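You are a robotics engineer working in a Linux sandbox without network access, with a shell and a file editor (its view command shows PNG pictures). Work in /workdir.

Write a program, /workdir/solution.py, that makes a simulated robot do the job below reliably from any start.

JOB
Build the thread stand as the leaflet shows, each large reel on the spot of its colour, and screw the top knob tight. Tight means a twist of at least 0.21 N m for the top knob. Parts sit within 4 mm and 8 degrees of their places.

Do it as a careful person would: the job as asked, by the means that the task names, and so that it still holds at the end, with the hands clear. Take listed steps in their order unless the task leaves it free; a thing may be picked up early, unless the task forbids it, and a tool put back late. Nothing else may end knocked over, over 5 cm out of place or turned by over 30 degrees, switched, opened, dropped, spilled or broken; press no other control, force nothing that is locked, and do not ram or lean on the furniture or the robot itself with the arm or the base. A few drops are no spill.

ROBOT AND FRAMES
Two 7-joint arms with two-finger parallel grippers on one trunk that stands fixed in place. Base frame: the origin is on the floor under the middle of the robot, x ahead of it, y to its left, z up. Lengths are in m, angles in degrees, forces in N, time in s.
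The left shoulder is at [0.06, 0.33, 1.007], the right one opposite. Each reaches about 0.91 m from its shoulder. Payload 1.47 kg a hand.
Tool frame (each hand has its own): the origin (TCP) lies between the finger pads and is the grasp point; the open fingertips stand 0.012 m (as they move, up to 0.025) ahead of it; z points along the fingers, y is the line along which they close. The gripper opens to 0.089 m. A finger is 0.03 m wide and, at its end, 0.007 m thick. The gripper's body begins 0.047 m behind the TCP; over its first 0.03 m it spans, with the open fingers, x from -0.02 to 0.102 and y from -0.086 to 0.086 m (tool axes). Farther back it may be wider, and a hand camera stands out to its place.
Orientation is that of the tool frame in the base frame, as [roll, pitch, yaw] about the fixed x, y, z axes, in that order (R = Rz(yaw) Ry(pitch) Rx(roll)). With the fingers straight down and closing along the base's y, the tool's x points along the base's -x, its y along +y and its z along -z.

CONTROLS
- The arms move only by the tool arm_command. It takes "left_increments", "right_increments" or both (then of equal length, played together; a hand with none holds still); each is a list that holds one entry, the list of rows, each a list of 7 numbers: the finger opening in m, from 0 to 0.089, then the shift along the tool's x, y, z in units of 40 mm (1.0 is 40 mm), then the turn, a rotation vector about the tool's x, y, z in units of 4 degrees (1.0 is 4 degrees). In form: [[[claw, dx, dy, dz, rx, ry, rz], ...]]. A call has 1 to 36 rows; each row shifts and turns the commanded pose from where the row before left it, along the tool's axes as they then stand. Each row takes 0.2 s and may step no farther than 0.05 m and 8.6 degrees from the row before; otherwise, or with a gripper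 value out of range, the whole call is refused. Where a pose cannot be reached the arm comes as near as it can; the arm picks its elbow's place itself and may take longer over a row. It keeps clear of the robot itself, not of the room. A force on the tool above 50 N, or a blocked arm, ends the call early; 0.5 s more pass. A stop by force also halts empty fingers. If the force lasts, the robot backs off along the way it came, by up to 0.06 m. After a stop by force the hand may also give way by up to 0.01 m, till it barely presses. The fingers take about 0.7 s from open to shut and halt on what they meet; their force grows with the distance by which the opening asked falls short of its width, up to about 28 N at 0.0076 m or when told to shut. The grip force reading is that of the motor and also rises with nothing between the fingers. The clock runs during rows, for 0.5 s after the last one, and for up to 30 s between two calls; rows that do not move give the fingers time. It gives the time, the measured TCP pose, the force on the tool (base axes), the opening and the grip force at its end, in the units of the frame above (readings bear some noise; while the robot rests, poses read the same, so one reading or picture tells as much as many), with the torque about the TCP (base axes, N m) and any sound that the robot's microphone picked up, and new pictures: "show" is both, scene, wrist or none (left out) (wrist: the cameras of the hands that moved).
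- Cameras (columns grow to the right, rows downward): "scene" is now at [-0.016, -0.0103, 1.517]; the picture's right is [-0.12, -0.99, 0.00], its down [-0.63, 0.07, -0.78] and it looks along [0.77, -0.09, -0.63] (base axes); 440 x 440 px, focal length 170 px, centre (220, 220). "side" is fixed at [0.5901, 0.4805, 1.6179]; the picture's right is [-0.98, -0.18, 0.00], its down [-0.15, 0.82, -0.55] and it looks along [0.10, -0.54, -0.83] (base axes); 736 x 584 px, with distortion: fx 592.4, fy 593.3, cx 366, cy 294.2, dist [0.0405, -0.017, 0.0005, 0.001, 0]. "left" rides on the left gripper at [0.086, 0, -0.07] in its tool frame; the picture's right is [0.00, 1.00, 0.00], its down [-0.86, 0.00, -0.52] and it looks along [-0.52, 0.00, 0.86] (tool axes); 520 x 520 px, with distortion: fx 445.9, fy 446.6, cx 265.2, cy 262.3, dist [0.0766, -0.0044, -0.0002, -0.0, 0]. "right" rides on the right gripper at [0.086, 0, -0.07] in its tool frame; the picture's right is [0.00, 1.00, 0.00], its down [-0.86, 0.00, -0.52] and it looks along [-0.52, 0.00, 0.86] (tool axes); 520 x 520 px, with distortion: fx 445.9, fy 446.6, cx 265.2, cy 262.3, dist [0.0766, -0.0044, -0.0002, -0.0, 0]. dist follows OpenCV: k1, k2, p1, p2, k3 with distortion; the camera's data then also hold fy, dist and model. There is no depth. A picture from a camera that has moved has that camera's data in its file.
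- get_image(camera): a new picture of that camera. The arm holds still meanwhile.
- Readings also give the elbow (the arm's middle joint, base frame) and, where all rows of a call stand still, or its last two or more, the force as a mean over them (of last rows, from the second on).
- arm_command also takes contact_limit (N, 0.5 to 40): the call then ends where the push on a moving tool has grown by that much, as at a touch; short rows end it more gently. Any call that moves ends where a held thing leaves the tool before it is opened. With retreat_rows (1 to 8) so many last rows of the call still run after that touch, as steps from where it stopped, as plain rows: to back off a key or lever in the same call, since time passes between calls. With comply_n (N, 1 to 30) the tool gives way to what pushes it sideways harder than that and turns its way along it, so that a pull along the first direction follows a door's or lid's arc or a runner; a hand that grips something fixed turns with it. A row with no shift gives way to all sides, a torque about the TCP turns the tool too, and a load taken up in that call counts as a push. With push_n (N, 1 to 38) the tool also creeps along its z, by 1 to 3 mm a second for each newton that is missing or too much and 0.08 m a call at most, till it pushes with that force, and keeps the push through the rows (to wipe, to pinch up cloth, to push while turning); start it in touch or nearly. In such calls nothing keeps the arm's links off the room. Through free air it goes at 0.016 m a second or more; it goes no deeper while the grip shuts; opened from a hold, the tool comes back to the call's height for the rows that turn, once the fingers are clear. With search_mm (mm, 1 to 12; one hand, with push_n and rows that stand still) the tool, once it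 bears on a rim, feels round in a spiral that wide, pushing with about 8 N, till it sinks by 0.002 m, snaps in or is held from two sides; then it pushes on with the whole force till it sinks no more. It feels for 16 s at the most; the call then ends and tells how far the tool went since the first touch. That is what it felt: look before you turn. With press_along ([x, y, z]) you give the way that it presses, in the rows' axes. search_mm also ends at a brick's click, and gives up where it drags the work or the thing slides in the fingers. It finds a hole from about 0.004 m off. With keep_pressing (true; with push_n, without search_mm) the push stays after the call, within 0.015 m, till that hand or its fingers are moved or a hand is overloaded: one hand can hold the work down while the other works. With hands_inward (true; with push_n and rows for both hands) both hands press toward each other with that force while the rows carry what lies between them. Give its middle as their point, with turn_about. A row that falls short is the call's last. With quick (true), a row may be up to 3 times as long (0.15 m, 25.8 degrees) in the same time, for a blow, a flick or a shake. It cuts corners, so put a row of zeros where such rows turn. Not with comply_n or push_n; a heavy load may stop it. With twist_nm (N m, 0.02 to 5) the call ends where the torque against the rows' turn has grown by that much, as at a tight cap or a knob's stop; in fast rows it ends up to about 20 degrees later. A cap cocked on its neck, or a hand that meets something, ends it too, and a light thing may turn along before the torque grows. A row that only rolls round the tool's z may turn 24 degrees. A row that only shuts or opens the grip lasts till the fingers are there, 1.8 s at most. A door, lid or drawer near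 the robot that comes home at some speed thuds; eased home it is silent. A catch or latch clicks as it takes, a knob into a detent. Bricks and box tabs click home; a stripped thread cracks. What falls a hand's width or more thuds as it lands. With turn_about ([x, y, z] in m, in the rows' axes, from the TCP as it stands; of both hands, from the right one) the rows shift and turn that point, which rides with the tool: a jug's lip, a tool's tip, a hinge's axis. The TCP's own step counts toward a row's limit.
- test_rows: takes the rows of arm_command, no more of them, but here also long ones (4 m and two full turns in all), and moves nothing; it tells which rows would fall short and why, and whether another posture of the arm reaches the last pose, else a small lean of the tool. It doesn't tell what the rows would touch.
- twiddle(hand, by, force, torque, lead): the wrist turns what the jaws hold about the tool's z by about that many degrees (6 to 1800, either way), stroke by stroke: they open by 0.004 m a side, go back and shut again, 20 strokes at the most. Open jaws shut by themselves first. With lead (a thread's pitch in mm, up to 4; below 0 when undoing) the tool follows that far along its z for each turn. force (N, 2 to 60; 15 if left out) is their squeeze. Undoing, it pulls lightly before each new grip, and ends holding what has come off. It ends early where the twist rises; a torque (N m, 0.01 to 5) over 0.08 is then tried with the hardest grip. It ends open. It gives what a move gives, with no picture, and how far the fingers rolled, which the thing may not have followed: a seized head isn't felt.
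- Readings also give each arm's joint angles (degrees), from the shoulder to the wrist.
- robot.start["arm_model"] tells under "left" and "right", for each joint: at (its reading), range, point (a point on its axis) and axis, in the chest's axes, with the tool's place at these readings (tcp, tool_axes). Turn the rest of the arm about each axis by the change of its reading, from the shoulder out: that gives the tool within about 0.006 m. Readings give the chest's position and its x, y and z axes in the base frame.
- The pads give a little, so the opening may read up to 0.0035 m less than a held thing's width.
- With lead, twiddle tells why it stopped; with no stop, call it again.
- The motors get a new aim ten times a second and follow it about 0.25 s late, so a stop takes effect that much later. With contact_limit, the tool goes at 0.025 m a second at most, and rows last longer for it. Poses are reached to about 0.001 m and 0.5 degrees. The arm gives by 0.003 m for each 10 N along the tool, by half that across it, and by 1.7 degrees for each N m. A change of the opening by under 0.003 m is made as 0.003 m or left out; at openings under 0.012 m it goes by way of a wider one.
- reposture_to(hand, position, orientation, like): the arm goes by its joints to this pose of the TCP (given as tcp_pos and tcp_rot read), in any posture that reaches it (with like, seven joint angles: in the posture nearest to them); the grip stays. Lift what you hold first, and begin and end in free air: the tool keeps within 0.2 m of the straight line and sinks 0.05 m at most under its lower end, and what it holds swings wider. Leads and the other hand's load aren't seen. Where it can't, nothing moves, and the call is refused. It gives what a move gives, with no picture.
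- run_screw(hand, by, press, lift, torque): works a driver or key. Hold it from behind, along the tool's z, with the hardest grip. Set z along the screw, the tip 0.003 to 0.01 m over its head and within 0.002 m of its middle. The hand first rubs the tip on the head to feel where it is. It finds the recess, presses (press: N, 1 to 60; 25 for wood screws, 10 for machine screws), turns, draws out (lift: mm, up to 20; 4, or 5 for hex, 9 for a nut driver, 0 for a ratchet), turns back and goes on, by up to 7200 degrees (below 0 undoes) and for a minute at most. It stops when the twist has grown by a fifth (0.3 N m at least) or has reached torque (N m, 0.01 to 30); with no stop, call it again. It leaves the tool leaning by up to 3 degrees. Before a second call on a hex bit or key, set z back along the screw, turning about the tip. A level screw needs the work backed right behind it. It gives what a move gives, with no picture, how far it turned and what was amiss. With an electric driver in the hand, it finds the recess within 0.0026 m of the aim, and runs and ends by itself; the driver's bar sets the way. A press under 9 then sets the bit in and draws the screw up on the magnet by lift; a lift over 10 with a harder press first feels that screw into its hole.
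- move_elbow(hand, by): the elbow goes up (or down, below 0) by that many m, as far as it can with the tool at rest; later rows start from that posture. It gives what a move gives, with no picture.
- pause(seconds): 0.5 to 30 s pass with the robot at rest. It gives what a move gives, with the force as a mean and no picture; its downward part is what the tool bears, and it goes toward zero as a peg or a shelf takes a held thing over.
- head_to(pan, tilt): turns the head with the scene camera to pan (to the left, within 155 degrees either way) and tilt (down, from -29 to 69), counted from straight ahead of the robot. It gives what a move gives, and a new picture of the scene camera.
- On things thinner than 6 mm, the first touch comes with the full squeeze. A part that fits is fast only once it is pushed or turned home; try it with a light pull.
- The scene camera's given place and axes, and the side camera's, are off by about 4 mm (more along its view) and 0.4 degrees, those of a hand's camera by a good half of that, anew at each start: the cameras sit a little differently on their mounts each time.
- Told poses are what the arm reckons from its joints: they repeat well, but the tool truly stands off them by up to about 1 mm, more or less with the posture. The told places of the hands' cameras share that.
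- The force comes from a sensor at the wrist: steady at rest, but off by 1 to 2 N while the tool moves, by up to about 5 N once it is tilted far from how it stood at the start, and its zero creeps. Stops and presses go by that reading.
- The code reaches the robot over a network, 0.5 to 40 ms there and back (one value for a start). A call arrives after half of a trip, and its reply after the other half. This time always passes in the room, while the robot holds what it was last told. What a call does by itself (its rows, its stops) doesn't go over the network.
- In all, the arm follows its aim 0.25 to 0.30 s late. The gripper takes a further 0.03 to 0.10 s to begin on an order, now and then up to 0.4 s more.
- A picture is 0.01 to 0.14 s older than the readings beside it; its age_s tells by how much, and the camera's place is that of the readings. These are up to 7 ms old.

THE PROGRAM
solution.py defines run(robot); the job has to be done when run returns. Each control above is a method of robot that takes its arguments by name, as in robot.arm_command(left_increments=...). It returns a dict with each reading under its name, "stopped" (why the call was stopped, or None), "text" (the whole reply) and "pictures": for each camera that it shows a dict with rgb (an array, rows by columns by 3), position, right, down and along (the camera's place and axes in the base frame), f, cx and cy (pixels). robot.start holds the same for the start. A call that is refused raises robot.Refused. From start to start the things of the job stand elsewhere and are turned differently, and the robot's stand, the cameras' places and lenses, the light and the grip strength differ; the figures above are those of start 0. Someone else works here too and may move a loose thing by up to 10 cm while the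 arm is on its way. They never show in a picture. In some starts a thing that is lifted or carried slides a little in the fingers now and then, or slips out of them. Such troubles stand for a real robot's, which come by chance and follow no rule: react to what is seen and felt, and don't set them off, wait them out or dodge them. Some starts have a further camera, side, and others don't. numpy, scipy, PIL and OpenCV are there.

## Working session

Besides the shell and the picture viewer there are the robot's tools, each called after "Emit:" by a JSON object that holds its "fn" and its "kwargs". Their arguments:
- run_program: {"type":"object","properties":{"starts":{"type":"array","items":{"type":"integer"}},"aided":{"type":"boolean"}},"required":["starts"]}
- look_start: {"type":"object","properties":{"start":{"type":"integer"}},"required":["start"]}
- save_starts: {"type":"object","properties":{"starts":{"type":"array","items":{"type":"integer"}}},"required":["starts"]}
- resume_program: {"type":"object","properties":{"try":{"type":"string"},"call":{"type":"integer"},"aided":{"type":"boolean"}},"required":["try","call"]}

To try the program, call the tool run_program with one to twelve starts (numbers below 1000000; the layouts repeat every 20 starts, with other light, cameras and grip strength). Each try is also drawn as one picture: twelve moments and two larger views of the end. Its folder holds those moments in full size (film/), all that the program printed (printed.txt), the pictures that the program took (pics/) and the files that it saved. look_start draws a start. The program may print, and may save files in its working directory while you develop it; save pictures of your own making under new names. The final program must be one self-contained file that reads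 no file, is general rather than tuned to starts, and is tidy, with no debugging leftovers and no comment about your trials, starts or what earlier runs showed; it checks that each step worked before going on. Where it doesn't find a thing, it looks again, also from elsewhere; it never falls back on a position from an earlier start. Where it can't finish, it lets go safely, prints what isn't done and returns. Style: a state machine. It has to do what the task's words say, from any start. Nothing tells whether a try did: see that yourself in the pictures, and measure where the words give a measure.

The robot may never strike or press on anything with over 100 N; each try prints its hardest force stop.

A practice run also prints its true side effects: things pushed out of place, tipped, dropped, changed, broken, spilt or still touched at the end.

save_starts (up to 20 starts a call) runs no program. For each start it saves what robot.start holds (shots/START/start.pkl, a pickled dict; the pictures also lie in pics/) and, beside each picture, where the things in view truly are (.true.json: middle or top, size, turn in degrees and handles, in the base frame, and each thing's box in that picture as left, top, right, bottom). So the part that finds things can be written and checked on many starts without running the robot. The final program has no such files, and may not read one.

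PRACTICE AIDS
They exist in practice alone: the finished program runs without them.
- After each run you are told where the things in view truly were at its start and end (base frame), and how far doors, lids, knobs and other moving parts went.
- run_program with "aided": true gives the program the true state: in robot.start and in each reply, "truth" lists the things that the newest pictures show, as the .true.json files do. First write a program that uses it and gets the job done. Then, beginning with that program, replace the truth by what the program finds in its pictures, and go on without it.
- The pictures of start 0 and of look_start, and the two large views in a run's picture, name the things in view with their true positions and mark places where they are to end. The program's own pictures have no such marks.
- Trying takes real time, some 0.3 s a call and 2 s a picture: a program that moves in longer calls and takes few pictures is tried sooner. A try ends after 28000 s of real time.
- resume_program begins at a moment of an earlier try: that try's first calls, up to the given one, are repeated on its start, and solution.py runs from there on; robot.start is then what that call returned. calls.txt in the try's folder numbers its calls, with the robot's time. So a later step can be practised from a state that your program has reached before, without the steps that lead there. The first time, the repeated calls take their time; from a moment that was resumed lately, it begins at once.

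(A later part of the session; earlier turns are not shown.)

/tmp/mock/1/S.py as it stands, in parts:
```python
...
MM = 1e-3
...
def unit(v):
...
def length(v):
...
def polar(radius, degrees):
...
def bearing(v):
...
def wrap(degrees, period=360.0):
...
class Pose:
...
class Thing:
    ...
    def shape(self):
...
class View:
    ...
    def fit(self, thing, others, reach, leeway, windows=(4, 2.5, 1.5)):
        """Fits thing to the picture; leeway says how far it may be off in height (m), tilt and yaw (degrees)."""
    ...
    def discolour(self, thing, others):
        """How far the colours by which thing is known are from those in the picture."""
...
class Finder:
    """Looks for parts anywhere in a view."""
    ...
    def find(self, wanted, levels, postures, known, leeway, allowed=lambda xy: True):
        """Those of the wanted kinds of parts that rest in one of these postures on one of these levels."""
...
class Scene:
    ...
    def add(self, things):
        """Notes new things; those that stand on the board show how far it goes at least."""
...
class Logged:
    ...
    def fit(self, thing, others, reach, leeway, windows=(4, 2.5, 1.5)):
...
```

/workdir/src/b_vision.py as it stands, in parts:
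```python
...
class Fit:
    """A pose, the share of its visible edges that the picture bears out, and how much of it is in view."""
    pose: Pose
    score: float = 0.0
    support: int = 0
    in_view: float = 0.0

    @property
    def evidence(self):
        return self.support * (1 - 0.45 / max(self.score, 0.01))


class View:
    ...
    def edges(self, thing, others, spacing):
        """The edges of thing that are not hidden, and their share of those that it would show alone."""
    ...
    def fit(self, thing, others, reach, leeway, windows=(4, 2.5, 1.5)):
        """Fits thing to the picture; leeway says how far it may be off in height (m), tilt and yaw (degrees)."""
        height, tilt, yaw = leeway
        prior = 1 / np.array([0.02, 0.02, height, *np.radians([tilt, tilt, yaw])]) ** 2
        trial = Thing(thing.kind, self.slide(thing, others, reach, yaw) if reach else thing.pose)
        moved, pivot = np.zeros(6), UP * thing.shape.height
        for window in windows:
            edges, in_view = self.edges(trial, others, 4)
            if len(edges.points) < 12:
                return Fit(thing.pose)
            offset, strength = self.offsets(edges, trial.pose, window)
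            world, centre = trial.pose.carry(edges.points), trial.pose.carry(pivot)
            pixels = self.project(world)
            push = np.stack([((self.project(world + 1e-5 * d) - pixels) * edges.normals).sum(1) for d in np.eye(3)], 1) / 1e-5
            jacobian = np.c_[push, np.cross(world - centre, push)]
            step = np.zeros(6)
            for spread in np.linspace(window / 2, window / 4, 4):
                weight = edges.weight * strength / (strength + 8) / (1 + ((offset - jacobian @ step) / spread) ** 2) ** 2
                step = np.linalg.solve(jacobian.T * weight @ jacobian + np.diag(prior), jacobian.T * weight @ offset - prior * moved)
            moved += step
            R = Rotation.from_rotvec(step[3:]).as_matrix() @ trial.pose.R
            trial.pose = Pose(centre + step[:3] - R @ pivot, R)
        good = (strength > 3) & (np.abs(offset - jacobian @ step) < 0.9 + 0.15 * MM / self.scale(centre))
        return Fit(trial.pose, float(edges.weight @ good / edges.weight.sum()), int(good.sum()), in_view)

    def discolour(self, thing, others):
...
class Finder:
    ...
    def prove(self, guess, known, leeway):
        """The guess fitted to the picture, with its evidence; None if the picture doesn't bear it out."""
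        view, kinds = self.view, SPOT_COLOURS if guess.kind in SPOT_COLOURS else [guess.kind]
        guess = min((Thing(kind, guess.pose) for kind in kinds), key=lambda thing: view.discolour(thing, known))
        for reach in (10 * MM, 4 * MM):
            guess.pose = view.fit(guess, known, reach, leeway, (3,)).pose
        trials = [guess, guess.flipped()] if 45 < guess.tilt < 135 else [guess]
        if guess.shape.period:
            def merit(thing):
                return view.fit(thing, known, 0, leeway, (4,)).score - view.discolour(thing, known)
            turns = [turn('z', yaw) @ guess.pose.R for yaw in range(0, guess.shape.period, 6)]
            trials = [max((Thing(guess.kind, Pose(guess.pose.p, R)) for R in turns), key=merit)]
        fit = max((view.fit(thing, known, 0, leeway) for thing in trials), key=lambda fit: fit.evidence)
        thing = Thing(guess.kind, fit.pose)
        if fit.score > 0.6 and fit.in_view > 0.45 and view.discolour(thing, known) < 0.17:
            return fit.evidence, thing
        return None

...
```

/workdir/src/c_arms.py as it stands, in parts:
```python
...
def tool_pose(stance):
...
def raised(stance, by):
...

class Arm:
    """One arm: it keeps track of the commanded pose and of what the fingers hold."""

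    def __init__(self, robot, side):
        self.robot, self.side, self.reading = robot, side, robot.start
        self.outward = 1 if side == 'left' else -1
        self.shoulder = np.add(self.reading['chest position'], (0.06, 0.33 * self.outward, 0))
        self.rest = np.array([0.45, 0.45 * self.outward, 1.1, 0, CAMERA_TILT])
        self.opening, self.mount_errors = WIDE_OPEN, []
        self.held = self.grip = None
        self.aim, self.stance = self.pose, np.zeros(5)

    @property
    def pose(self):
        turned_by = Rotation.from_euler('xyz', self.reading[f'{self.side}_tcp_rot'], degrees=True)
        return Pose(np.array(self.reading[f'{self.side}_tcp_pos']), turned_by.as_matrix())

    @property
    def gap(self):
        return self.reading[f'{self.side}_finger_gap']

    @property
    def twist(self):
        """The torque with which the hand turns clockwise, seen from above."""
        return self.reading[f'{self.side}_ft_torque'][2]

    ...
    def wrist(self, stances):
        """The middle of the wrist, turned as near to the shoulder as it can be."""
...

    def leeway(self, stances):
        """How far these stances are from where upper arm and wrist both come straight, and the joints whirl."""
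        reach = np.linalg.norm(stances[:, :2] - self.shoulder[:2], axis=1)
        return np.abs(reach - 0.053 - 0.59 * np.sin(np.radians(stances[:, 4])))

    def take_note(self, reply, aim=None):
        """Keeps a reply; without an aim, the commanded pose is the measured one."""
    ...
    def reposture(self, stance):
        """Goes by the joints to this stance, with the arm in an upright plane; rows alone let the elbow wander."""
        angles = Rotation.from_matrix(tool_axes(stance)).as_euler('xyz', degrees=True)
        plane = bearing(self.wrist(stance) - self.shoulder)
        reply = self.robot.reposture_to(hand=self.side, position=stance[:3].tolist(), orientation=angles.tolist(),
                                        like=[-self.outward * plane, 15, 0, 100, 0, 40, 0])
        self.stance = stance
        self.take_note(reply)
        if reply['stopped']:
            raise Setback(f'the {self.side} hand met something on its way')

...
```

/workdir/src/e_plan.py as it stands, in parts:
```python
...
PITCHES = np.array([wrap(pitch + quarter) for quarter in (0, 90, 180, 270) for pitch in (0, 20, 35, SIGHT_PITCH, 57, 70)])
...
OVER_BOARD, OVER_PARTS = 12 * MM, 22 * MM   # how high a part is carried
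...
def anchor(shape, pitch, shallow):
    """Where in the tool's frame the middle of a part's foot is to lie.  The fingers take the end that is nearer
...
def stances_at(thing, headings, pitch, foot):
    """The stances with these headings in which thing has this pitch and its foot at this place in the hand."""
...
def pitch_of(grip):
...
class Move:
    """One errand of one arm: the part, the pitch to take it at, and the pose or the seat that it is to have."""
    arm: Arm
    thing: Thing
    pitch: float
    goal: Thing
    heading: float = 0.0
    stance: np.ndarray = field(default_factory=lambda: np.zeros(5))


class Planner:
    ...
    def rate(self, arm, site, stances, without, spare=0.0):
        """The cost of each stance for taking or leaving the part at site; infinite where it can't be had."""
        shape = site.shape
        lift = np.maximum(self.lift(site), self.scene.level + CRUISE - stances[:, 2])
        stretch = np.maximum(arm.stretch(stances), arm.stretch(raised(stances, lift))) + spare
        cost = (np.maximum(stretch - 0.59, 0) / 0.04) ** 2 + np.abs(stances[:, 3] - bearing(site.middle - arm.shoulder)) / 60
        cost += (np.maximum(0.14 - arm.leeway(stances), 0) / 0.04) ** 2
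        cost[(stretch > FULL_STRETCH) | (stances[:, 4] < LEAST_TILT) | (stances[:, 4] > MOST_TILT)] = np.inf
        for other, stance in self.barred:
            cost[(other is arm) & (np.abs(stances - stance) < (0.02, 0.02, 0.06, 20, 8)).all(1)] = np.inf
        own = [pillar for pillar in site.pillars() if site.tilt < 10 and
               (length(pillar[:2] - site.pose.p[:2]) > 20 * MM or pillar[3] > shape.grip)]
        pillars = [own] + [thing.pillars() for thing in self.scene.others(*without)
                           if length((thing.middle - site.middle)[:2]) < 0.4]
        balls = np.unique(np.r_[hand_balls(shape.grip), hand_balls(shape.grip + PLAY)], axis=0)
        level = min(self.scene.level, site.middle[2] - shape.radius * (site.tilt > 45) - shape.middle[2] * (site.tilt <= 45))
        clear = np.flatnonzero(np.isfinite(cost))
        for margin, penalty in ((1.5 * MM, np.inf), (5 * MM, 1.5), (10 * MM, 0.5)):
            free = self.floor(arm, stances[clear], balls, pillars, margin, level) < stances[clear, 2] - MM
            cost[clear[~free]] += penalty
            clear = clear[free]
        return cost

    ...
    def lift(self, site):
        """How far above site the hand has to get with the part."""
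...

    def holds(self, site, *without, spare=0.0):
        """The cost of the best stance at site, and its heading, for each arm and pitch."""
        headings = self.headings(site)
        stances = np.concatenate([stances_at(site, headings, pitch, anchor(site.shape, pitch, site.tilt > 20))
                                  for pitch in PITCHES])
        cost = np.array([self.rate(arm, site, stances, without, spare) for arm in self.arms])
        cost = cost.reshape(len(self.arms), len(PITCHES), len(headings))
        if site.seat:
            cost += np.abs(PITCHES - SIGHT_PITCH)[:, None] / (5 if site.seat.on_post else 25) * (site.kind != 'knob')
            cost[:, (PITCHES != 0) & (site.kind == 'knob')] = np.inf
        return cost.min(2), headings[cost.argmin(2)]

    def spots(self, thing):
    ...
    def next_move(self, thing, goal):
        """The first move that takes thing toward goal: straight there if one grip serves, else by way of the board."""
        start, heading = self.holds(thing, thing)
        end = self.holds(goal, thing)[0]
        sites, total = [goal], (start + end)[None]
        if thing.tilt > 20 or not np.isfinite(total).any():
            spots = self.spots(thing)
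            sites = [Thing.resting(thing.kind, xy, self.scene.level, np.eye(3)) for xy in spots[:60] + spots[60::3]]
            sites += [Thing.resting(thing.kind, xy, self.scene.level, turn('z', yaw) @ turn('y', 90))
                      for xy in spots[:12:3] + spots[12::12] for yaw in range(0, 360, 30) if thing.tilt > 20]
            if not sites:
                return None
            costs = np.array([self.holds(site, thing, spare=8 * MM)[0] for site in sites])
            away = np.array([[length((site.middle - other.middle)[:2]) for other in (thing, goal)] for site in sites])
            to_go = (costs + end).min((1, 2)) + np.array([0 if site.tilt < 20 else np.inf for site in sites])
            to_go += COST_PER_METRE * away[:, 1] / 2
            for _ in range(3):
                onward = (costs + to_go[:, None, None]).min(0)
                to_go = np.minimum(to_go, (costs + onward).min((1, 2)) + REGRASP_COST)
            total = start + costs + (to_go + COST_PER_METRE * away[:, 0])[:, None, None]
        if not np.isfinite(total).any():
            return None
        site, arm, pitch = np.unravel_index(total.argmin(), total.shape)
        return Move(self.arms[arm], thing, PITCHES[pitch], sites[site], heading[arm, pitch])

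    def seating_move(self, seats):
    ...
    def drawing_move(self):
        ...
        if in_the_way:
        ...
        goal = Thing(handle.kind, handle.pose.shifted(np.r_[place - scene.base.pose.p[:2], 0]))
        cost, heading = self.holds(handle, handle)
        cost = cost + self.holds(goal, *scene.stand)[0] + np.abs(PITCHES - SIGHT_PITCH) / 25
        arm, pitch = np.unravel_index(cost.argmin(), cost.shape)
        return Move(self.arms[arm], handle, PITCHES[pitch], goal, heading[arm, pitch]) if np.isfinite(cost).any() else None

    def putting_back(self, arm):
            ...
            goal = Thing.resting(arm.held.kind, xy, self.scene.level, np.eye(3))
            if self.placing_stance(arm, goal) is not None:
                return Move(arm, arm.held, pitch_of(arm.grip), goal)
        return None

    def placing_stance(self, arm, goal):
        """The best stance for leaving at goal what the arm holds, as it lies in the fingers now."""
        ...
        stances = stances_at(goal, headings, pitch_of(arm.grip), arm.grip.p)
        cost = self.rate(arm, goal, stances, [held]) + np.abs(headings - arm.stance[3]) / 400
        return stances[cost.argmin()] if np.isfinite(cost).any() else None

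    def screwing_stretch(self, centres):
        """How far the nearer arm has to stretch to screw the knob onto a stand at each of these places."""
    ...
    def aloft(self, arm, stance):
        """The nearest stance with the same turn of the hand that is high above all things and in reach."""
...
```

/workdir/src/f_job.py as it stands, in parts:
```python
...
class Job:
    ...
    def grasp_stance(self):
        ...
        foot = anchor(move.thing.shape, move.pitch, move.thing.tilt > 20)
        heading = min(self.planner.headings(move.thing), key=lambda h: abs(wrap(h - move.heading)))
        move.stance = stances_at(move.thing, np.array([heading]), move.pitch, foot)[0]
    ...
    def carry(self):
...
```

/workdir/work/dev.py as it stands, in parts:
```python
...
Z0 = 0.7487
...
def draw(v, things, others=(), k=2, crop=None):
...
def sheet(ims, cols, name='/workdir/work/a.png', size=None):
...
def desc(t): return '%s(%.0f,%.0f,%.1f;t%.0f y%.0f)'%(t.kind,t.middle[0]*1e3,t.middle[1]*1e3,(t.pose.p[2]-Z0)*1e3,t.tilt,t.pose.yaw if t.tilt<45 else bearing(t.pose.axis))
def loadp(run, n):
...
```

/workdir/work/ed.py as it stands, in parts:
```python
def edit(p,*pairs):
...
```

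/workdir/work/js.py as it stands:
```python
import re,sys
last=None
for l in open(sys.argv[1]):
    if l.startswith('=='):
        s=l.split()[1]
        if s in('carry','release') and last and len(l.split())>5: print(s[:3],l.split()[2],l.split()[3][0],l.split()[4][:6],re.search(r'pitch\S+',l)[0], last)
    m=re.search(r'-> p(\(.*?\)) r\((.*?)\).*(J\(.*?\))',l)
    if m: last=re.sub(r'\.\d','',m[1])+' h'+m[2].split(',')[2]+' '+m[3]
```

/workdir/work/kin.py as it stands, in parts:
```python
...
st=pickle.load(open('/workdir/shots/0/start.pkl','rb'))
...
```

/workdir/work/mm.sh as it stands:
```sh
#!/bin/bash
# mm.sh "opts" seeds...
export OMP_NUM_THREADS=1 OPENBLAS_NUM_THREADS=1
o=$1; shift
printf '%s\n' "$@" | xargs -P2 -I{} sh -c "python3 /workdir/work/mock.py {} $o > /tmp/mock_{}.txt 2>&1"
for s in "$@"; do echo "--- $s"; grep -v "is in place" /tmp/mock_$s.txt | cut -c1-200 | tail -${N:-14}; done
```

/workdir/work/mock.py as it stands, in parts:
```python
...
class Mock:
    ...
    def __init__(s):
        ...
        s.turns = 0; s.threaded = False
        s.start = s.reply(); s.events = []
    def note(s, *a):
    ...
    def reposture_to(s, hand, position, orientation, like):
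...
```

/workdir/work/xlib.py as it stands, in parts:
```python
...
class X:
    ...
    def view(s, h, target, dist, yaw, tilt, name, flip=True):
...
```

```bash
cd /workdir && N=22 work/mm.sh "slip=.15 slide=.2 mover=.04" 4 5 6 7
```

```text
--- 4
MOCK t80 moved knob(667.9,306.9,748.7;t0.0 y0)
MOCK t158 slid black
MOCK t182 slid blue
MOCK t211 slid column
MOCK t270 slid small
MOCK t304 FASTJOINT right None 40 [  11.   68.  -42.    4. -112.  -88.  131.]
MOCK t304 LIMIT right None [  11.   68.  -42.    4. -112.  -88.  131.]
MOCK t305 FASTJOINT right None 34 [ 26.  63. -75.  35. -85. -90. 115.]
MOCK t305 LIMIT right None [ 26.  63. -75.  35. -85. -90. 115.]
MOCK t378 slip cushion
MOCK t378 dropped cushion(703.6,-209.1,748.7;t0.0 y28)
Setback: the cushion slipped out of the right hand
MOCK t380 moved knob(689.4,373.9,748.7;t0.0 y0)
MOCK t403 LIMIT right cushion [ -36.   54.   85.   86.  113.  -42. -161.]
MOCK t412 LIMIT right None [ -26.   55.   83.   88.  111.  -40. -160.]
MOCK t421 moved knob(745.3,302.7,748.7;t0.0 y0)
MOCK t445 slid knob
The stand is built; its knob takes 0.33 N m.
END t519 calls 381
RESULT seed 4 OK wall 66
--- 5
MOCK t133 moved small(647.4,-340.7,748.7;t0.0 y0)
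MOCK t176 slid blue
MOCK t205 slid column
MOCK t223 moved small(645.6,-199.6,748.7;t0.0 y0)
MOCK t315 FASTJOINT right None 27 [  20.   56.  -44.   32. -113.  -81.  118.]
MOCK t315 LIMIT right None [  20.   56.  -44.   32. -113.  -81.  118.]
MOCK t357 slid small
MOCK t361 slip small
MOCK t361 dropped small(673.2,-199.8,762.7;t90.0 y29)
Setback: the small slipped out of the right hand
MOCK t378 LIMIT right None [  -1.   20.    7.  129.  142.   31. -160.]
MOCK t438 slip small
MOCK t438 dropped small(630.8,-228.4,762.7;t90.0 y119)
Setback: the small slipped out of the right hand
MOCK t442 FASTJOINT right None 63 [-31.   1.  41. 139. -19.  -7.  16.]
MOCK t537 slid cushion
The stand is built; its knob takes 0.33 N m.
END t631 calls 480
RESULT seed 5 OK wall 89
--- 6
MOCK t238 slid tier
MOCK t253 moved small(674.1,-238.4,748.7;t0.0 y0)
MOCK t317 FASTJOINT right None 29 [ 25.  58. -61.  37. -99. -86. 115.]
MOCK t317 LIMIT right None [ 25.  58. -61.  37. -99. -86. 115.]
MOCK t317 FASTJOINT right None 35 [  9.  69. -67.   1. -87. -90. 132.]
MOCK t317 LIMIT right None [  9.  69. -67.   1. -87. -90. 132.]
MOCK t318 FASTJOINT right None 31 [ 24.  62. -69.  33. -90. -88. 116.]
MOCK t318 LIMIT right None [ 24.  62. -69.  33. -90. -88. 116.]
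MOCK t367 slid small
MOCK t391 slid cushion
MOCK t439 moved knob(612.1,-267.0,748.7;t0.0 y-30)
Setback: the fingers did not get the knob
MOCK t495 dropped knob(654.9,-52.7,748.7;t0.0 y-64)
MOCK t581 moved knob(654.9,-52.7,748.7;t0.0 y-64)
MOCK t603 dropped knob(654.9,-52.7,748.7;t0.0 y-64)
Not found: knob
Not done: top knob, tightening the knob
END t747 calls 463
RESULT seed 6 FAIL knob(654.9,-52.7,748.7;t0.0 y-64) wall 166
--- 7
MOCK t1111 FASTJOINT left None 26 [  2. -38.   9. 158. -88.   5.  98.]
MOCK t1116 moved cushion(695.3,-370.8,748.7;t0.0 y0)
MOCK t1136 LIMIT left None [  7. -43.  -7. 174.  19. -12. -22.]
MOCK t1182 moved small(603.9,-235.4,748.7;t0.0 y0)
MOCK t1198 LIMIT left None [  4. -43.  -4. 174.  12. -12. -14.]
MOCK t1231 FASTJOINT left None 29 [  -6.  -35.   19.  155. -111.    3.  124.]
MOCK t1232 LIMIT left None [  11.  -10.   13.  159. -142.   33.  161.]
MOCK t1234 FASTJOINT left None 26 [ -3. -39.  14. 159. -86.   2.  98.]
MOCK t1273 LIMIT left None [  16.   -2.   13.  157. -138.   40.  162.]
MOCK t1493 moved small(619.9,-358.8,748.7;t0.0 y0)
MOCK t1518 LIMIT left None [  15.   -2.   14.  158. -139.   40.  162.]
MOCK t1578 FASTJOINT left None 26 [  -6.  -35.   19.  156. -108.    3.  122.]
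MOCK t1579 LIMIT left None [  11.  -10.   14.  159. -140.   33.  160.]
MOCK t1581 FASTJOINT left None 31 [-11. -41.  21. 160. -76.  -2.  91.]
MOCK t1620 LIMIT left None [  16.   -2.   14.  157. -137.   40.  162.]
MOCK t1680 FASTJOINT left None 30 [  -5.  -34.   18.  155. -112.    3.  125.]
MOCK t1681 LIMIT left None [  13.  -10.   11.  159. -143.   33.  161.]
No way to go on was found.
MOCK t1684 FASTJOINT left None 29 [ 25. -38.  -9. 158. -98.  16. 102.]
Not done: yellow reel, column, upper tier, small reel 1, small reel 2, small reel 3, small reel 4, pincushion, top knob, tightening the knob
END t1688 calls 1342
RESULT seed 7 FAIL yellow(623.2,-97.7,766.7;t90.0 y148) column(765.0,-370.0,748.7;t0.0 y0) tier(730.0,-255.0,748.7;t0.0 y0) cushion(695.3,-370.8,748.7;t0.0 y0) knob(625.0,280.0,748.7;t0.0 y0) small(60
```

```bash
cd /workdir && head -20 /tmp/mock_7.txt | cut -c1-200; grep -E "^== (approach|survey|examine|recover)|SETBACK" /tmp/mock/7/log.txt | sed -n 1,30p | cut -c1-200; echo; grep -n "did not get the knob" /tmp/mock/6/log.txt; python3 work/lg.py /tmp/mock/6/log.txt 345 372 f | cut -c1-200
```

```text
The green reel is in place.
MOCK t92 slip yellow
MOCK t92 dropped yellow(623.2,-97.7,766.7;t90.0 y148)
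Setback: the yellow slipped out of the left hand
MOCK t163 FASTJOINT left None 28 [  -6.  -35.   18.  155. -111.    3.  124.]
MOCK t164 LIMIT left None [  11.  -10.   13.  159. -142.   33.  161.]
MOCK t166 FASTJOINT left None 27 [ -6. -39.  16. 159. -84.   0.  96.]
The red reel is in place.
MOCK t227 LIMIT left None [  16.   -2.   14.  157. -139.   40.  162.]
The black reel is in place.
MOCK t296 slip blue
MOCK t296 dropped blue(715.3,262.8,748.7;t0.0 y-4)
Setback: the blue slipped out of the left hand
MOCK t297 COLLISION left blue None
MOCK t311 LIMIT left None [  4. -43.  -4. 174.  12. -12. -14.]
MOCK t329 slid blue
The blue reel is in place.
MOCK t372 FASTJOINT left None 26 [  -6.  -35.   19.  156. -108.    3.  122.]
MOCK t373 LIMIT left None [  11.  -10.   14.  159. -141.   33.  161.]
MOCK t375 FASTJOINT left None 31 [-11. -41.  21. 160. -77.  -3.  91.]
== survey t12 
== examine t24 
== approach t24 right base(802.4,-50.2,749.4;t0.0 y0) pitch47 ->  base(657.4,-55.2,749.4;t0.0 y0)
== approach t47 right green(627.2,130.3,749.2;t0.0 y-0) pitch47 -> green reel green(718.8,-99.1,773.4;t0.0 y-0)
== approach t70 left yellow(711.8,131.2,749.2;t0.0 y0) pitch47 -> yellow reel yellow(633.4,-126.3,773.4;t0.0 y-0)
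   SETBACK the yellow slipped out of the left hand
== recover t93 left yellow(604.2,-85.9,833.5;t0.0 y0) pitch47 -> yellow reel yellow(633.4,-126.3,773.4;t0.0 y-0)
== survey t94 
== examine t159 
== approach t165 right red(627.1,204.6,749.2;t0.1 y0) pitch35 -> red reel red(581.0,-56.1,773.4;t0.0 y0)
== survey t198 
== examine t222 
== approach t228 right yellow(513.9,181.1,772.0;t95.4 y-0) pitch125 ->  yellow(633.6,162.9,767.4;t90.0 y90)
== survey t240 
== examine t251 
== approach t258 left black(712.0,203.8,749.2;t0.1 y0) pitch47 -> black reel black(633.6,16.1,773.4;t0.0 y0)
== approach t282 left blue(712.1,278.6,749.6;t0.1 y0) pitch47 -> blue reel blue(718.4,-12.2,773.4;t0.0 y0)
   SETBACK the blue slipped out of the left hand
== recover t296 left blue(717.3,262.1,761.4;t0.1 y-3) pitch47 -> blue reel blue(718.4,-12.2,773.4;t0.0 y0)
== survey t298 
== examine t307 
== approach t314 left blue(717.4,262.2,749.0;t0.0 y0) pitch47 -> blue reel blue(718.4,-12.2,773.4;t0.0 y0)
== approach t342 left yellow(511.7,348.2,754.3;t86.3 y-0) pitch47 ->  yellow(673.6,167.9,749.4;t0.0 y0)
== survey t353 
== examine t368 
== approach t374 left yellow(513.9,202.8,771.8;t95.1 y0) pitch57 ->  yellow(713.6,107.9,749.4;t0.0 y0)
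== survey t385 
== examine t396 
== approach t403 left yellow(511.6,359.9,754.2;t86.3 y-0) pitch47 ->  yellow(673.6,167.9,749.4;t0.0 y0)
== survey t414 

475:   SETBACK the fingers did not get the knob
#345 pic right cpu0.0
== examine t452
== choose t452
== approach t452 right knob(613.9,-266.5,748.7;t0.0 y0) pitch0 -> top knob knob(657.0,-54.3,921.8;t0.0 y0)
#347 t454 r n4  -> p(636.1,-221.9,1029.1) r(180.0,-31.0,15.0) gap88.8 F(0.0,0.0,0.0)
#348 t457 repostu r n0  -> p(614.0,-266.5,1028.9) r(180.0,-0.0,0.0) gap88.8 F(0.0,0.0,0.0)
#349 t457 r n2  -> p(614.0,-266.5,1028.9) r(180.0,-0.0,0.0) gap39.4 F(0.0,0.0,0.0)
#350 t459 r n3  -> p(614.1,-266.8,1029.1) r(180.0,-0.1,0.0) gap39.4 F(0.0,0.0,0.0)
#352 t461 r n9  -> p(613.5,-266.4,815.1) r(180.0,-0.1,0.0) gap39.4 F(0.0,0.0,0.0)
#353 pic right cpu0.0
fit knob(613.9,-266.5,748.7;t0.0 y0) -> (613.8,-267.1,748.1;t0.0 y0) s0.98 n197 v1.00
== grasp t461 right knob(613.8,-267.1,748.1;t0.0 y0) pitch0 -> top knob knob(657.0,-54.3,921.8;t0.0 y0)
#354 t463 r n8 {c4} -> p(613.9,-266.6,779.2) r(180.0,-0.1,0.0) gap39.4 F(0.0,0.0,0.0)
#355 t464 r n2  -> p(613.9,-266.6,779.2) r(180.0,-0.1,0.0) gap26.4 F(0.0,0.0,0.0)
== carry t464 right knob(613.8,-266.6,748.1;t0.0 y0) pitch0 -> top knob knob(657.0,-54.3,921.8;t0.0 y0)
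#357 t470 r n26  -> p(657.0,-54.8,988.3) r(180.0,-0.1,30.0) gap26.4 F(0.0,0.0,0.0)
== align t470 right knob(656.9,-54.8,957.2;t0.0 y30) pitch0 -> top knob knob(657.0,-54.3,921.8;t0.0 y0)
#358 pic right cpu0.0
fit knob(656.9,-54.8,957.2;t0.0 y30) -> (656.9,-54.8,957.2;t0.1 y30) s0.99 n173 v1.00
fit tier(656.7,-53.8,847.8;t0.0 y0) -> (656.5,-54.1,847.1;t0.0 y0) s0.97 n199 v0.42
#359 t471 r n2  -> p(656.5,-53.8,987.2) r(180.0,-0.1,30.0) gap26.4 F(0.0,0.0,0.0)
== lower t471 right knob(656.4,-53.8,956.1;t0.1 y30) pitch0 -> top knob knob(656.5,-54.1,921.8;t0.0 y-0)
#360 t473 r n7 {c4} -> p(656.4,-54.0,961.2) r(180.0,-0.1,30.0) gap26.4 F(0.0,0.0,0.0) STOP touch
== screw t473 right knob(656.3,-54.0,930.1;t0.1 y30) pitch0 -> top knob knob(656.5,-54.1,921.8;t0.0 y-0)
#361 t475 r n8 {'push_n': 4} -> p(656.4,-54.0,961.2) r(-180.0,-0.0,-34.0) gap26.4 F(0.0,0.0,0.0)
#362 t495 twiddle r n0 {'by': 1440, 'lead': 1.0, 'torque': 0.33} -> p(656.4,-54.0,961.2) r(-180.0,-0.0,-34.0) gap36.0 F(0.0,0.0,0.0)
| rolled
#363 t515 twiddle r n0 {'by': 1080, 'lead': 1.0, 'torque': 0.33} -> p(656.4,-54.0,961.2) r(-180.0,-0.0,-34.0) gap36.0 F(0.0,0.0,0.0)
| rolled
#364 t535 twiddle r n0 {'by': 720, 'lead': 1.0, 'torque': 0.33} -> p(656.4,-54.0,961.2) r(-180.0,-0.0,-34.0) gap36.0 F(0.0,0.0,0.0)
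| rolled
== test_knob t535 right knob(656.3,-53.8,930.1;t0.1 y-34) pitch0 -> top knob knob(656.5,-54.1,921.8;t0.0 y-0)
#365 t536 r n2  -> p(656.4,-54.0,961.2) r(-180.0,-0.0,-34.0) gap0.0 F(0.0,0.0,0.0)
#366 t537 r n6  -> p(656.4,-54.0,961.2) r(-180.0,-0.0,-37.0) gap0.0 F(0.0,0.0,0.0)
#367 t557 twiddle r n0 {'by': 360, 'lead': 1.0, 'torque': 0.33} -> p(656.4,-54.0,961.2) r(-180.0,-0.0,-37.0) gap36.0 F(0.0,0.0,0.0)
| rolled
#368 t558 r n2  -> p(656.4,-54.0,961.2) r(-180.0,-0.0,-37.0) gap0.0 F(0.0,0.0,0.0)
#369 t560 r n6  -> p(656.4,-54.0,961.2) r(-180.0,-0.0,-40.0) gap0.0 F(0.0,0.0,0.0)
#370 t580 twiddle r n0 {'by': 360, 'lead': 1.0, 'torque': 0.33} -> p(656.4,-54.0,961.2) r(-180.0,-0.0,-40.0) gap36.0 F(0.0,0.0,0.0)
| rolled
#371 t581 r n2  -> p(656.4,-54.0,961.2) r(-180.0,-0.0,-40.0) gap0.0 F(0.0,0.0,0.0)
#372 t583 r n6  -> p(656.4,-54.0,961.2) r(-180.0,-0.0,-43.0) gap0.0 F(0.0,0.0,0.0)
```

```bash
cd /workdir && cat work/dev.py work/sh.py; export OMP_NUM_THREADS=1 OPENBLAS_NUM_THREADS=1; timeout 75 python3 work/mock.py 7 slip=.15 slide=.2 mover=.04 save=1 | tail -3; grep -n "== examine" -B4 /tmp/mock/7/log.txt | cut -c1-150 | sed -n 6,24p
```

```text
import sys, glob, pickle, time, types
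src = ''.join(open(f).read() for f in sorted(glob.glob('/workdir/src/*.py')))
open('/workdir/work/S.py', 'w').write(src)
sys.path.insert(0, '/workdir/work')
from S import *
def loadv(f):
    d = pickle.load(open(f, 'rb')); r = d['read']; P = d['pic']
    h = min(('left', 'right'), key=lambda h: length(np.array(r[h + '_tcp_pos']) - P['position']))
    v = View(P, Pose(np.array(r[h + '_tcp_pos']), Rotation.from_euler('xyz', r[h + '_tcp_rot'], degrees=True).as_matrix()), r[h + '_finger_gap'], np.array(d.get('mount', np.zeros(3))))
    v.rgb = P['rgb']
    return v
Z0 = 0.7487
def truth():
    L = [('red', .625, .205), ('yellow', .71, .13), ('green', .625, .13), ('blue', .71, .28), ('black', .71, .205), ('column', .765, -.37), ('tier', .73, -.255), ('cushion', .685, -.385), ('knob', .625, .28), ('base', .8, -.05)] + [('small', .605, -.205 - .06 * i) for i in range(4)]
    return [Thing(k, Pose(np.array([x, y, Z0]))) for k, x, y in L]
def draw(v, things, others=(), k=2, crop=None):
    rgb = getattr(v, 'rgb', None); rgb = v.image.astype(np.uint8) if rgb is None else rgb
    im = cv2.resize(np.ascontiguousarray(rgb[:, :, ::-1]), None, fx=k, fy=k, interpolation=cv2.INTER_CUBIC)
    for t in things:
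        e, _ = v.edges(t, [o for o in list(things) + list(others) if o is not t], 4)
        if not len(e.points): continue
        off, st = v.offsets(e, t.pose, 1.5)
        for p, o, s in zip(v.project(t.pose.carry(e.points)), off, st):
            cv2.circle(im, tuple(np.round(((p + .5) * k - .5) * 16).astype(int)), 16, (0, 255, 0) if s > 3 and abs(o) < 1.1 else (255, 0, 255), -1, cv2.LINE_AA, 4)
    if crop is not None:
        c, r = crop; c = np.clip(np.round(c * k).astype(int), r * k, 520 * k - r * k); im = im[c[1] - r * k:c[1] + r * k, c[0] - r * k:c[0] + r * k]
    return im
def sheet(ims, cols, name='/workdir/work/a.png', size=None):
    if size: ims = [cv2.resize(i, (size, size), interpolation=cv2.INTER_AREA) for i in ims]
    ims = list(ims)
    while len(ims) % cols: ims.append(np.zeros_like(ims[0]))
    cv2.imwrite(name, np.vstack([np.hstack(ims[i:i + cols]) for i in range(0, len(ims), cols)]))
def calib(v,key):
    c=pickle.load(open('/workdir/work/cams.pkl','rb'))[key]
    v.eye=v.eye+v.axes.T@c[:3]; v.axes=Rotation.from_rotvec(c[3:]).as_matrix().T@v.axes; return v
def mounted(f,fc):
    m=loadv(fc).mount_error(); v=loadv(f); v.eye=v.eye+v.tool.R@m; return v
def desc(t): return '%s(%.0f,%.0f,%.1f;t%.0f y%.0f)'%(t.kind,t.middle[0]*1e3,t.middle[1]*1e3,(t.pose.p[2]-Z0)*1e3,t.tilt,t.pose.yaw if t.tilt<45 else bearing(t.pose.axis))
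def loadp(run, n):
    f = glob.glob('/workdir/runs/%s/p%04d_*.pkl' % (run, n))[0] if not run.startswith('/') else glob.glob('%s/p%04d_*.pkl' % (run, n))[0]
    d = pickle.load(open(f, 'rb')); r = d['read']; P = d['pic']; h = d['side']; P['rgb'] = cv2.imdecode(P['png'], 1)
    v = View(P, Pose(np.array(r[h + '_tcp_pos']), Rotation.from_euler('xyz', r[h + '_tcp_rot'], degrees=True).as_matrix()), r[h + '_finger_gap'], d['mount'])
    v.rgb = P['rgb']; v.state = d['state']; v.mount = d['mount']; v.side = h; v.gap = r[h + '_finger_gap']; v.n = n
    seats = {s.name: s for step in LEAFLET for s in step}
    v.things = [Thing(k, Pose(p, R), seats.get(s)) for k, p, R, s, held in d['things']]
    v.held = next((t for t, q in zip(v.things, d['things']) if q[4]), None)
    return v
def pics(run, state=''):
    return [int(f.split('/')[-1][1:5]) for f in sorted(glob.glob('/workdir/runs/%s/p[0-9]*_%s*.pkl' % (run, state)))]
# sh.py cols size run:n[:d] ...   (d = draw the believed things)
import sys; sys.path.insert(0,'/workdir/work')
from dev import *
ims=[]
for a in sys.argv[3:]:
    p=a.split(':'); v=loadp(p[0],int(p[1])); im=draw(v,v.things if len(p)>2 else [])
    cv2.putText(im,a+' '+v.state,(10,40),0,1.2,(0,255,255),2); ims.append(im)
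sheet(ims,int(sys.argv[1]),size=int(sys.argv[2]))
--
125-   #104 pic right cpu0.0
126-   #105 t156 cpu3.2 w0 repostu r n0  -> p(450.1,-449.9,1100.1) r(180.0,-31.0,0.0) gap88.8 F(0.0,0.0,0.0) T(0.00,0.00,0.00) J(-22,-36,0,138,15,49,-
127-   #106 t159 cpu0.0 w0 repostu l n0  -> p(562.1,399.8,1095.2) r(180.0,-31.0,0.0) gap88.8 F(0.0,0.0,0.0) T(0.00,0.00,0.00) J(-10,-17,1,125,8,41,-14
128-   #107 pic left cpu0.0
129:== examine t159 
```

```bash
cd /workdir && cat > work/t15.py <<'E'
import sys; sys.path.insert(0,'/workdir/work')
from dev import *
v=loadp('/tmp/mock/7',107)
f=Finder(v)
r=f.find(['yellow'],[Z0,Z0-.01],Finder.LYING,v.things,(3*MM,3,10))
for t in r:
    ft=v.fit(t,v.things,0,(3*MM,3,10)); print(desc(t),ft.score,ft.support,ft.in_view,v.discolour(t,v.things))
sheet([draw(v,r,v.things)],1,size=520)
E
python3 work/t15.py
```

```text
yellow(539,206,22.3;t95 y0) 0.6969077325056262 75 1.0 0.09559824320507324
```

View /workdir/work/a.png

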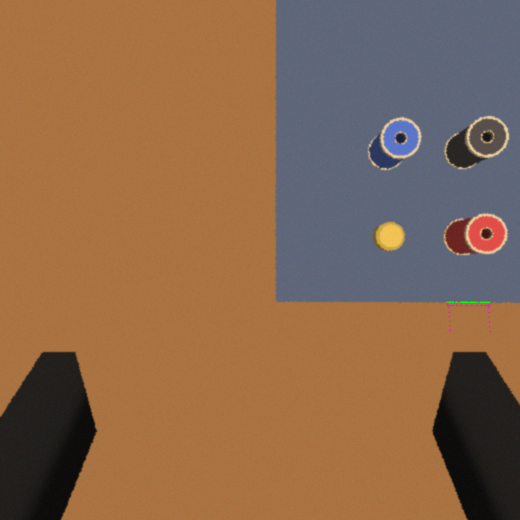

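```bash
cd /workdir && python3 - <<'E'
import sys; sys.path.insert(0,'work')
from ed import edit
edit('src/b_vision.py',
'''    """A pose, the share of its visible edges that the picture bears out, and how much of it is in view."""
    pose: Pose
    score: float = 0.0
''','''    """A pose; the share of its visible edges that the picture bears out, in all and in the direction where that
    is least; their number; and how much of the shape is in view."""
    pose: Pose
    score: float = 0.0
    least: float = 0.0
''',
'''        return Fit(trial.pose, float(edges.weight @ good / edges.weight.sum()), int(good.sum()), in_view)
''','''        facing = edges.weight * (polar(1, np.arange(0, 180, 30)) @ edges.normals.T) ** 4 + 1e-9
        return Fit(trial.pose, edges.weight @ good / edges.weight.sum(), (facing @ good / facing.sum(1)).min(),
                   good.sum(), in_view)
''',
"if fit.score > 0.6 and fit.in_view > 0.45 and","if fit.score > 0.6 and fit.least > 0.35 and fit.in_view > 0.45 and")
edit('src/c_arms.py',
'''    def leeway(self, stances):
        """How far these stances are from where upper arm and wrist both come straight, and the joints whirl."""
        reach = np.linalg.norm(stances[:, :2] - self.shoulder[:2], axis=1)
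        return np.abs(reach - 0.053 - 0.59 * np.sin(np.radians(stances[:, 4])))

''','''    def upright(self, stance):
        """Joint angles that have the arm in the upright plane toward this stance."""
        return np.array([-self.outward * bearing(self.wrist(stance) - self.shoulder), 15, 0, 100, 0, 40, 0])

''',
'''        plane = bearing(self.wrist(stance) - self.shoulder)
        reply = self.robot.reposture_to(hand=self.side, position=stance[:3].tolist(), orientation=angles.tolist(),
                                        like=[-self.outward * plane, 15, 0, 100, 0, 40, 0])
''','''        reply = self.robot.reposture_to(hand=self.side, position=stance[:3].tolist(), orientation=angles.tolist(),
                                        like=self.upright(stance).tolist())
''',
'''class Arm:
''','''class Linkage:
    """An arm's joints.  Rows turn them by the least steps that serve, which can wind them up to their stops."""

    def __init__(self, model, chest):
        self.points, self.axes = np.add(model['point'], chest), unit(model['axis'])
        self.home, self.ranges = np.array(model['at']), np.array(model['range'])
        self.tool = Pose(np.add(model['tcp'], chest), np.transpose(model['tool_axes']))

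    def toward(self, joints, goal):
        """The joint angles after one step toward this pose of the tool."""
        links = [Pose(np.zeros(3))]
        turns = Rotation.from_rotvec(self.axes * (joints - self.home)[:, None], degrees=True).as_matrix()
        for point, R in zip(self.points, turns):
            links.append(links[-1] @ Pose(point - R @ point, R))
        tool = links[-1] @ self.tool
        axes = [link.R @ axis for link, axis in zip(links, self.axes)]
        levers = [tool.p - link.carry(point) for link, point in zip(links, self.points)]
        jacobian = np.c_[np.cross(axes, levers), axes]
        off = np.r_[goal.p - tool.p, Rotation.from_matrix(goal.R @ tool.R.T).as_rotvec()]
        step = np.degrees(jacobian @ np.linalg.solve(jacobian.T @ jacobian + 1e-6 * np.eye(6), off))
        return joints + step * min(1, 20 / (np.abs(step).max() + 1e-9))

    def strain(self, joints, path):
        """A cost for how fast, how far and how near to their stops the joints turn along these stances."""
        for _ in range(8):
            joints = self.toward(joints, tool_pose(path[0]))
        course = [joints]
        for a, b in zip(path, path[1:]):
            count = int(max(length((b - a)[:3]) / (15 * MM), length((b - a)[3:]) / 4)) + 1
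            for stance in np.linspace(a, b, count + 1)[1:]:
                course.append(self.toward(course[-1], tool_pose(stance)))
        room = np.minimum(course - self.ranges[:, 0], self.ranges[:, 1] - course).min()
        fastest, farthest = np.abs(np.diff(course, axis=0)).max(), np.abs(course - joints)[:, [2, 4]].max()
        return (fastest / 10) ** 2 + (farthest / 80) ** 2 + (max(35 - room, 0) / 8) ** 2


class Arm:
''',
'''        self.rest = np.array(''','''        self.linkage = Linkage(self.reading['arm_model'][side], self.reading['chest position'])
        self.rest = np.array(''',
'''    @property
    def twist(self):''','''    @property
    def joints(self):
        return np.array(self.reading[f'{self.side}_joint angles'])

    @property
    def twist(self):''')
edit('src/e_plan.py',"""        cost += (np.maximum(0.14 - arm.leeway(stances), 0) / 0.04) ** 2
""","",
'''    def holds(self, site, *without, spare=0.0):
        """The cost of the best stance at site, and its heading, for each arm and pitch."""
        headings = self.headings(site)
        stances = np.concatenate([stances_at(site, headings, pitch, anchor(site.shape, pitch, site.tilt > 20))
                                  for pitch in PITCHES])
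        cost = np.array([self.rate(arm, site, stances, without, spare) for arm in self.arms])
        cost = cost.reshape(len(self.arms), len(PITCHES), len(headings))
''','''    def holds(self, site, *without, spare=0.0):
        """The cost of the best stance at site, and that stance, for each arm and pitch."""
        stances = np.array([stances_at(site, self.headings(site), pitch, anchor(site.shape, pitch, site.tilt > 20))
                            for pitch in PITCHES])
        cost = np.array([self.rate(arm, site, stances.reshape(-1, 5), without, spare) for arm in self.arms])
        cost = cost.reshape(len(self.arms), *stances.shape[:2])
''',
'''        return cost.min(2), headings[cost.argmin(2)]
''','''        return cost.min(2), stances[np.arange(len(PITCHES)), cost.argmin(2)]

    def strain(self, arm, start, end, site):
        """The strain on the joints in carrying a part from start to end at site, and in leaving it there."""
        low, hover = start + 0.6 * (end - start), raised(end, self.lift(site))
        low[2] = start[2] + OVER_BOARD
        path = [start, low, raised(low, max(hover[2] - low[2], 0)), hover, end, self.aloft(arm, end)]
        if arm.held:
            return arm.linkage.strain(arm.joints, path)
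        return arm.linkage.strain(arm.upright(start), [self.aloft(arm, start), *path])
''',
"        start, heading = self.holds(thing, thing)\n","        start, grasps = self.holds(thing, thing)\n",
'''        if not np.isfinite(total).any():
            return None
        site, arm, pitch = np.unravel_index(total.argmin(), total.shape)
        return Move(self.arms[arm], thing, PITCHES[pitch], sites[site], heading[arm, pitch])
''','''        least, move = np.inf, None
        for site, arm, pitch in zip(*np.unravel_index(total.argsort(axis=None)[:25], total.shape)):
            if total[site, arm, pitch] < least:
                ends = grasps[arm, pitch], self.holds(sites[site], thing)[1][arm, pitch]
                cost = total[site, arm, pitch] + self.strain(self.arms[arm], *ends, sites[site])
                if cost < least:
                    least, move = cost, Move(self.arms[arm], thing, PITCHES[pitch], sites[site], ends[0])
        return move
''',
'''        cost, heading = self.holds(handle, handle)
''','''        cost, grasps = self.holds(handle, handle)
''',
"goal, heading[arm, pitch]) if","goal, grasps[arm, pitch]) if",
'''            if self.placing_stance(arm, goal) is not None:
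                return Move(arm, arm.held, pitch_of(arm.grip), goal)
''','''            stance = self.placing_stance(arm, goal)
            if stance is not None:
                return Move(arm, arm.held, pitch_of(arm.grip), goal, stance)
''',
'''        cost = self.rate(arm, goal, stances, [held]) + np.abs(headings - arm.stance[3]) / 400
''','''        cost = self.rate(arm, goal, stances, [held])
        for i in np.flatnonzero(cost < cost.min() + 5):
            cost[i] += self.strain(arm, arm.stance, stances[i], goal)
''',
'''    """One errand of one arm: the part, the pitch to take it at, and the pose or the seat that it is to have."""''',
'''    """One errand of one arm: the part, the pitch to take it at, the pose or the seat that it is to have, and the
    stance that the hand is making for."""''',
'''    heading: float = 0.0
    stance: np.ndarray = field(default_factory=lambda: np.zeros(5))
''','''    stance: np.ndarray
''')
edit('src/f_job.py',"abs(wrap(h - move.heading))","abs(wrap(h - move.stance[3]))")
edit('work/mock.py',"        s.start = s.reply(); s.events = []","        s.start = s.reply(); s.start['arm_model'] = st['arm_model']; s.events = []")
E
grep -n "Fit(" src/*.py; work/mm.sh "" 1 & work/mm.sh "shuffle=1" 2; wait; python3 work/js.py /tmp/mock/1/log.txt
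```

```text
src/b_vision.py:202:                return Fit(thing.pose)
src/b_vision.py:217:        return Fit(trial.pose, edges.weight @ good / edges.weight.sum(), (facing @ good / facing.sum(1)).min(),
--- 1
The stand is built; its knob takes 0.33 N m.
END t461 calls 329
RESULT seed 1 OK wall 57
--- 2
Setback: the stand is not where it was
The stand is built; its knob takes 0.33 N m.
END t490 calls 353
RESULT seed 2 OK wall 60
car t58 r green( pitch57 (621,124,800) h45.0 J(18,55,27,104,6,-31,-29)
rel t69 r green( pitch57 (712,-104,822) h45.0 J(-30,60,49,110,-21,-17,-37)
car t88 l yellow pitch57 (703,131,799) h-15.0 J(30,47,-15,116,-4,-39,14)
rel t99 l yellow pitch57 (625,-124,823) h-30.0 J(55,50,-15,104,13,-28,6)
car t116 r red(62 pitch35 (622,202,802) h45.0 J(42,54,1,79,1,12,-3)
rel t131 r red(58 pitch35 (575,-57,825) h30.0 J(23,23,6,131,8,-9,-10)
car t150 l black( pitch47 (705,206,802) h-15.0 J(-6,40,21,119,13,-25,-25)
rel t160 l black( pitch47 (627,19,825) h-30.0 J(14,36,20,121,21,-25,-27)
car t175 l blue(7 pitch35 (707,279,803) h0.0 J(10,34,-7,116,-8,-5,14)
rel t186 l blue(7 pitch35 (715,-8,827) h-60.0 J(-7,56,41,85,-19,22,-33)
car t204 r column pitch47 (759,-369,821) h0.0 J(-11,41,10,109,6,-17,-13)
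rel t222 r column pitch47 (650,-58,846) h30.0 J(10,32,15,122,1,-20,-11)
car t238 r tier(7 pitch47 (724,-254,796) h0.0 J(27,44,-26,115,-16,-23,33)
rel t250 r tier(6 pitch47 (649,-54,894) h-0.0 J(75,36,-53,119,-13,-3,52)
car t265 r small( pitch20 (603,-204,789) h15.0 J(12,24,1,127,2,9,-4)
rel t273 r small( pitch20 (700,-55,903) h15.0 J(24,35,0,87,-5,39,12)
car t288 r small( pitch20 (603,-264,791) h0.0 J(10,22,-3,129,-7,9,14)
rel t297 r small( pitch20 (654,-102,903) h75.0 J(-11,32,33,94,-0,47,-59)
car t311 r small( pitch20 (604,-324,790) h0.0 J(1,22,-0,130,-1,8,1)
rel t324 r small( pitch20 (654,-9,903) h75.0 J(2,38,30,85,-3,48,-49)
car t338 r small( pitch20 (604,-384,790) h0.0 J(-8,22,3,129,6,9,-12)
rel t350 r small( pitch20 (606,-54,903) h15.0 J(27,19,1,111,-9,31,19)
car t365 r cushio pitch47 (679,-384,778) h0.0 J(-37,47,40,124,25,-34,-46)
rel t376 r cushio pitch47 (650,-59,915) h45.0 J(-22,30,50,120,17,-4,-48)
car t390 r knob(6 pitch57 (620,275,780) h45.0 J(51,70,-6,69,-1,-16,8)
rel t404 r knob(6 pitch57 (605,-193,779) h15.0 J(29,43,-18,138,-7,-57,15)
car t419 r knob(6 pitch0 (613,-192,778) h15.0 J(14,33,0,104,-0,43,-1)
rel t450 r knob(6 pitch0 (656,-54,951) h-37.0 J(29,41,-6,62,4,78,60)
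```

```bash
cd /workdir && grep -n "SETBACK" -B8 /tmp/mock/2/log.txt | cut -c1-170; export OMP_NUM_THREADS=1 OPENBLAS_NUM_THREADS=1; python3 work/mock.py 2 shuffle=1 save=1 | tail -1; grep  "SETBACK" -B5 /tmp/mock/2/log.txt | grep pic
```

```text
294-   #207 t281 cpu0.1 w0 arm_com l n2  -> p(618.1,-260.8,831.8) r(180.0,-35.0,-45.0) gap40.0 F(0.0,0.0,0.0) T(0.00,0.00,0.00) J(47,59,-1,63,-1,22,3) 
295-   #208 t284 cpu0.0 w0 arm_com l n9 {'contact_limit': 4} -> p(617.6,-260.3,790.7) r(180.0,-35.0,-45.0) gap40.0 F(0.0,0.0,0.0) T(0.00,0.00,0.00) J(47,64,-1,62,-1,19,3)
296-   #209 t285 cpu0.0 w0 arm_com l n2  -> p(617.6,-260.3,790.7) r(180.0,-35.0,-45.0) gap27.0 F(0.0,0.0,0.0) T(0.00,0.00,0.00) J(47,64,-1,62,-1,19,3) 
297-== carry t285 left small(622.0,-264.7,748.7;t0.1 y0) pitch35 -> small reel 3 small(651.1,-79.9,862.9;t0.0 y113)
298-   #211 t290 cpu0.0 w0 arm_com l n23  -> p(646.6,-75.7,957.9) r(-180.0,-35.0,-45.0) gap27.0 F(0.0,0.0,0.0) T(0.00,0.00,0.00) J(25,28,10,95,6,23,-17) 
299-== align t290 left small(651.0,-80.1,915.9;t0.1 y0) pitch35 -> small reel 3 small(651.1,-79.9,862.9;t0.0 y113)
300-   #212 pic left cpu0.0
301-      fit small(651.0,-80.1,915.9;t0.1 y0) -> (650.8,-80.1,915.6;t0.2 y0) s0.87 n202 v1.00
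302:   SETBACK the stand is not where it was
RESULT seed 2 OK wall 60
   #212 pic left cpu0.0
```

```bash
cd /workdir && python3 work/sh.py 1 520 /tmp/mock/2:212:d
```

```text
(no output)
```

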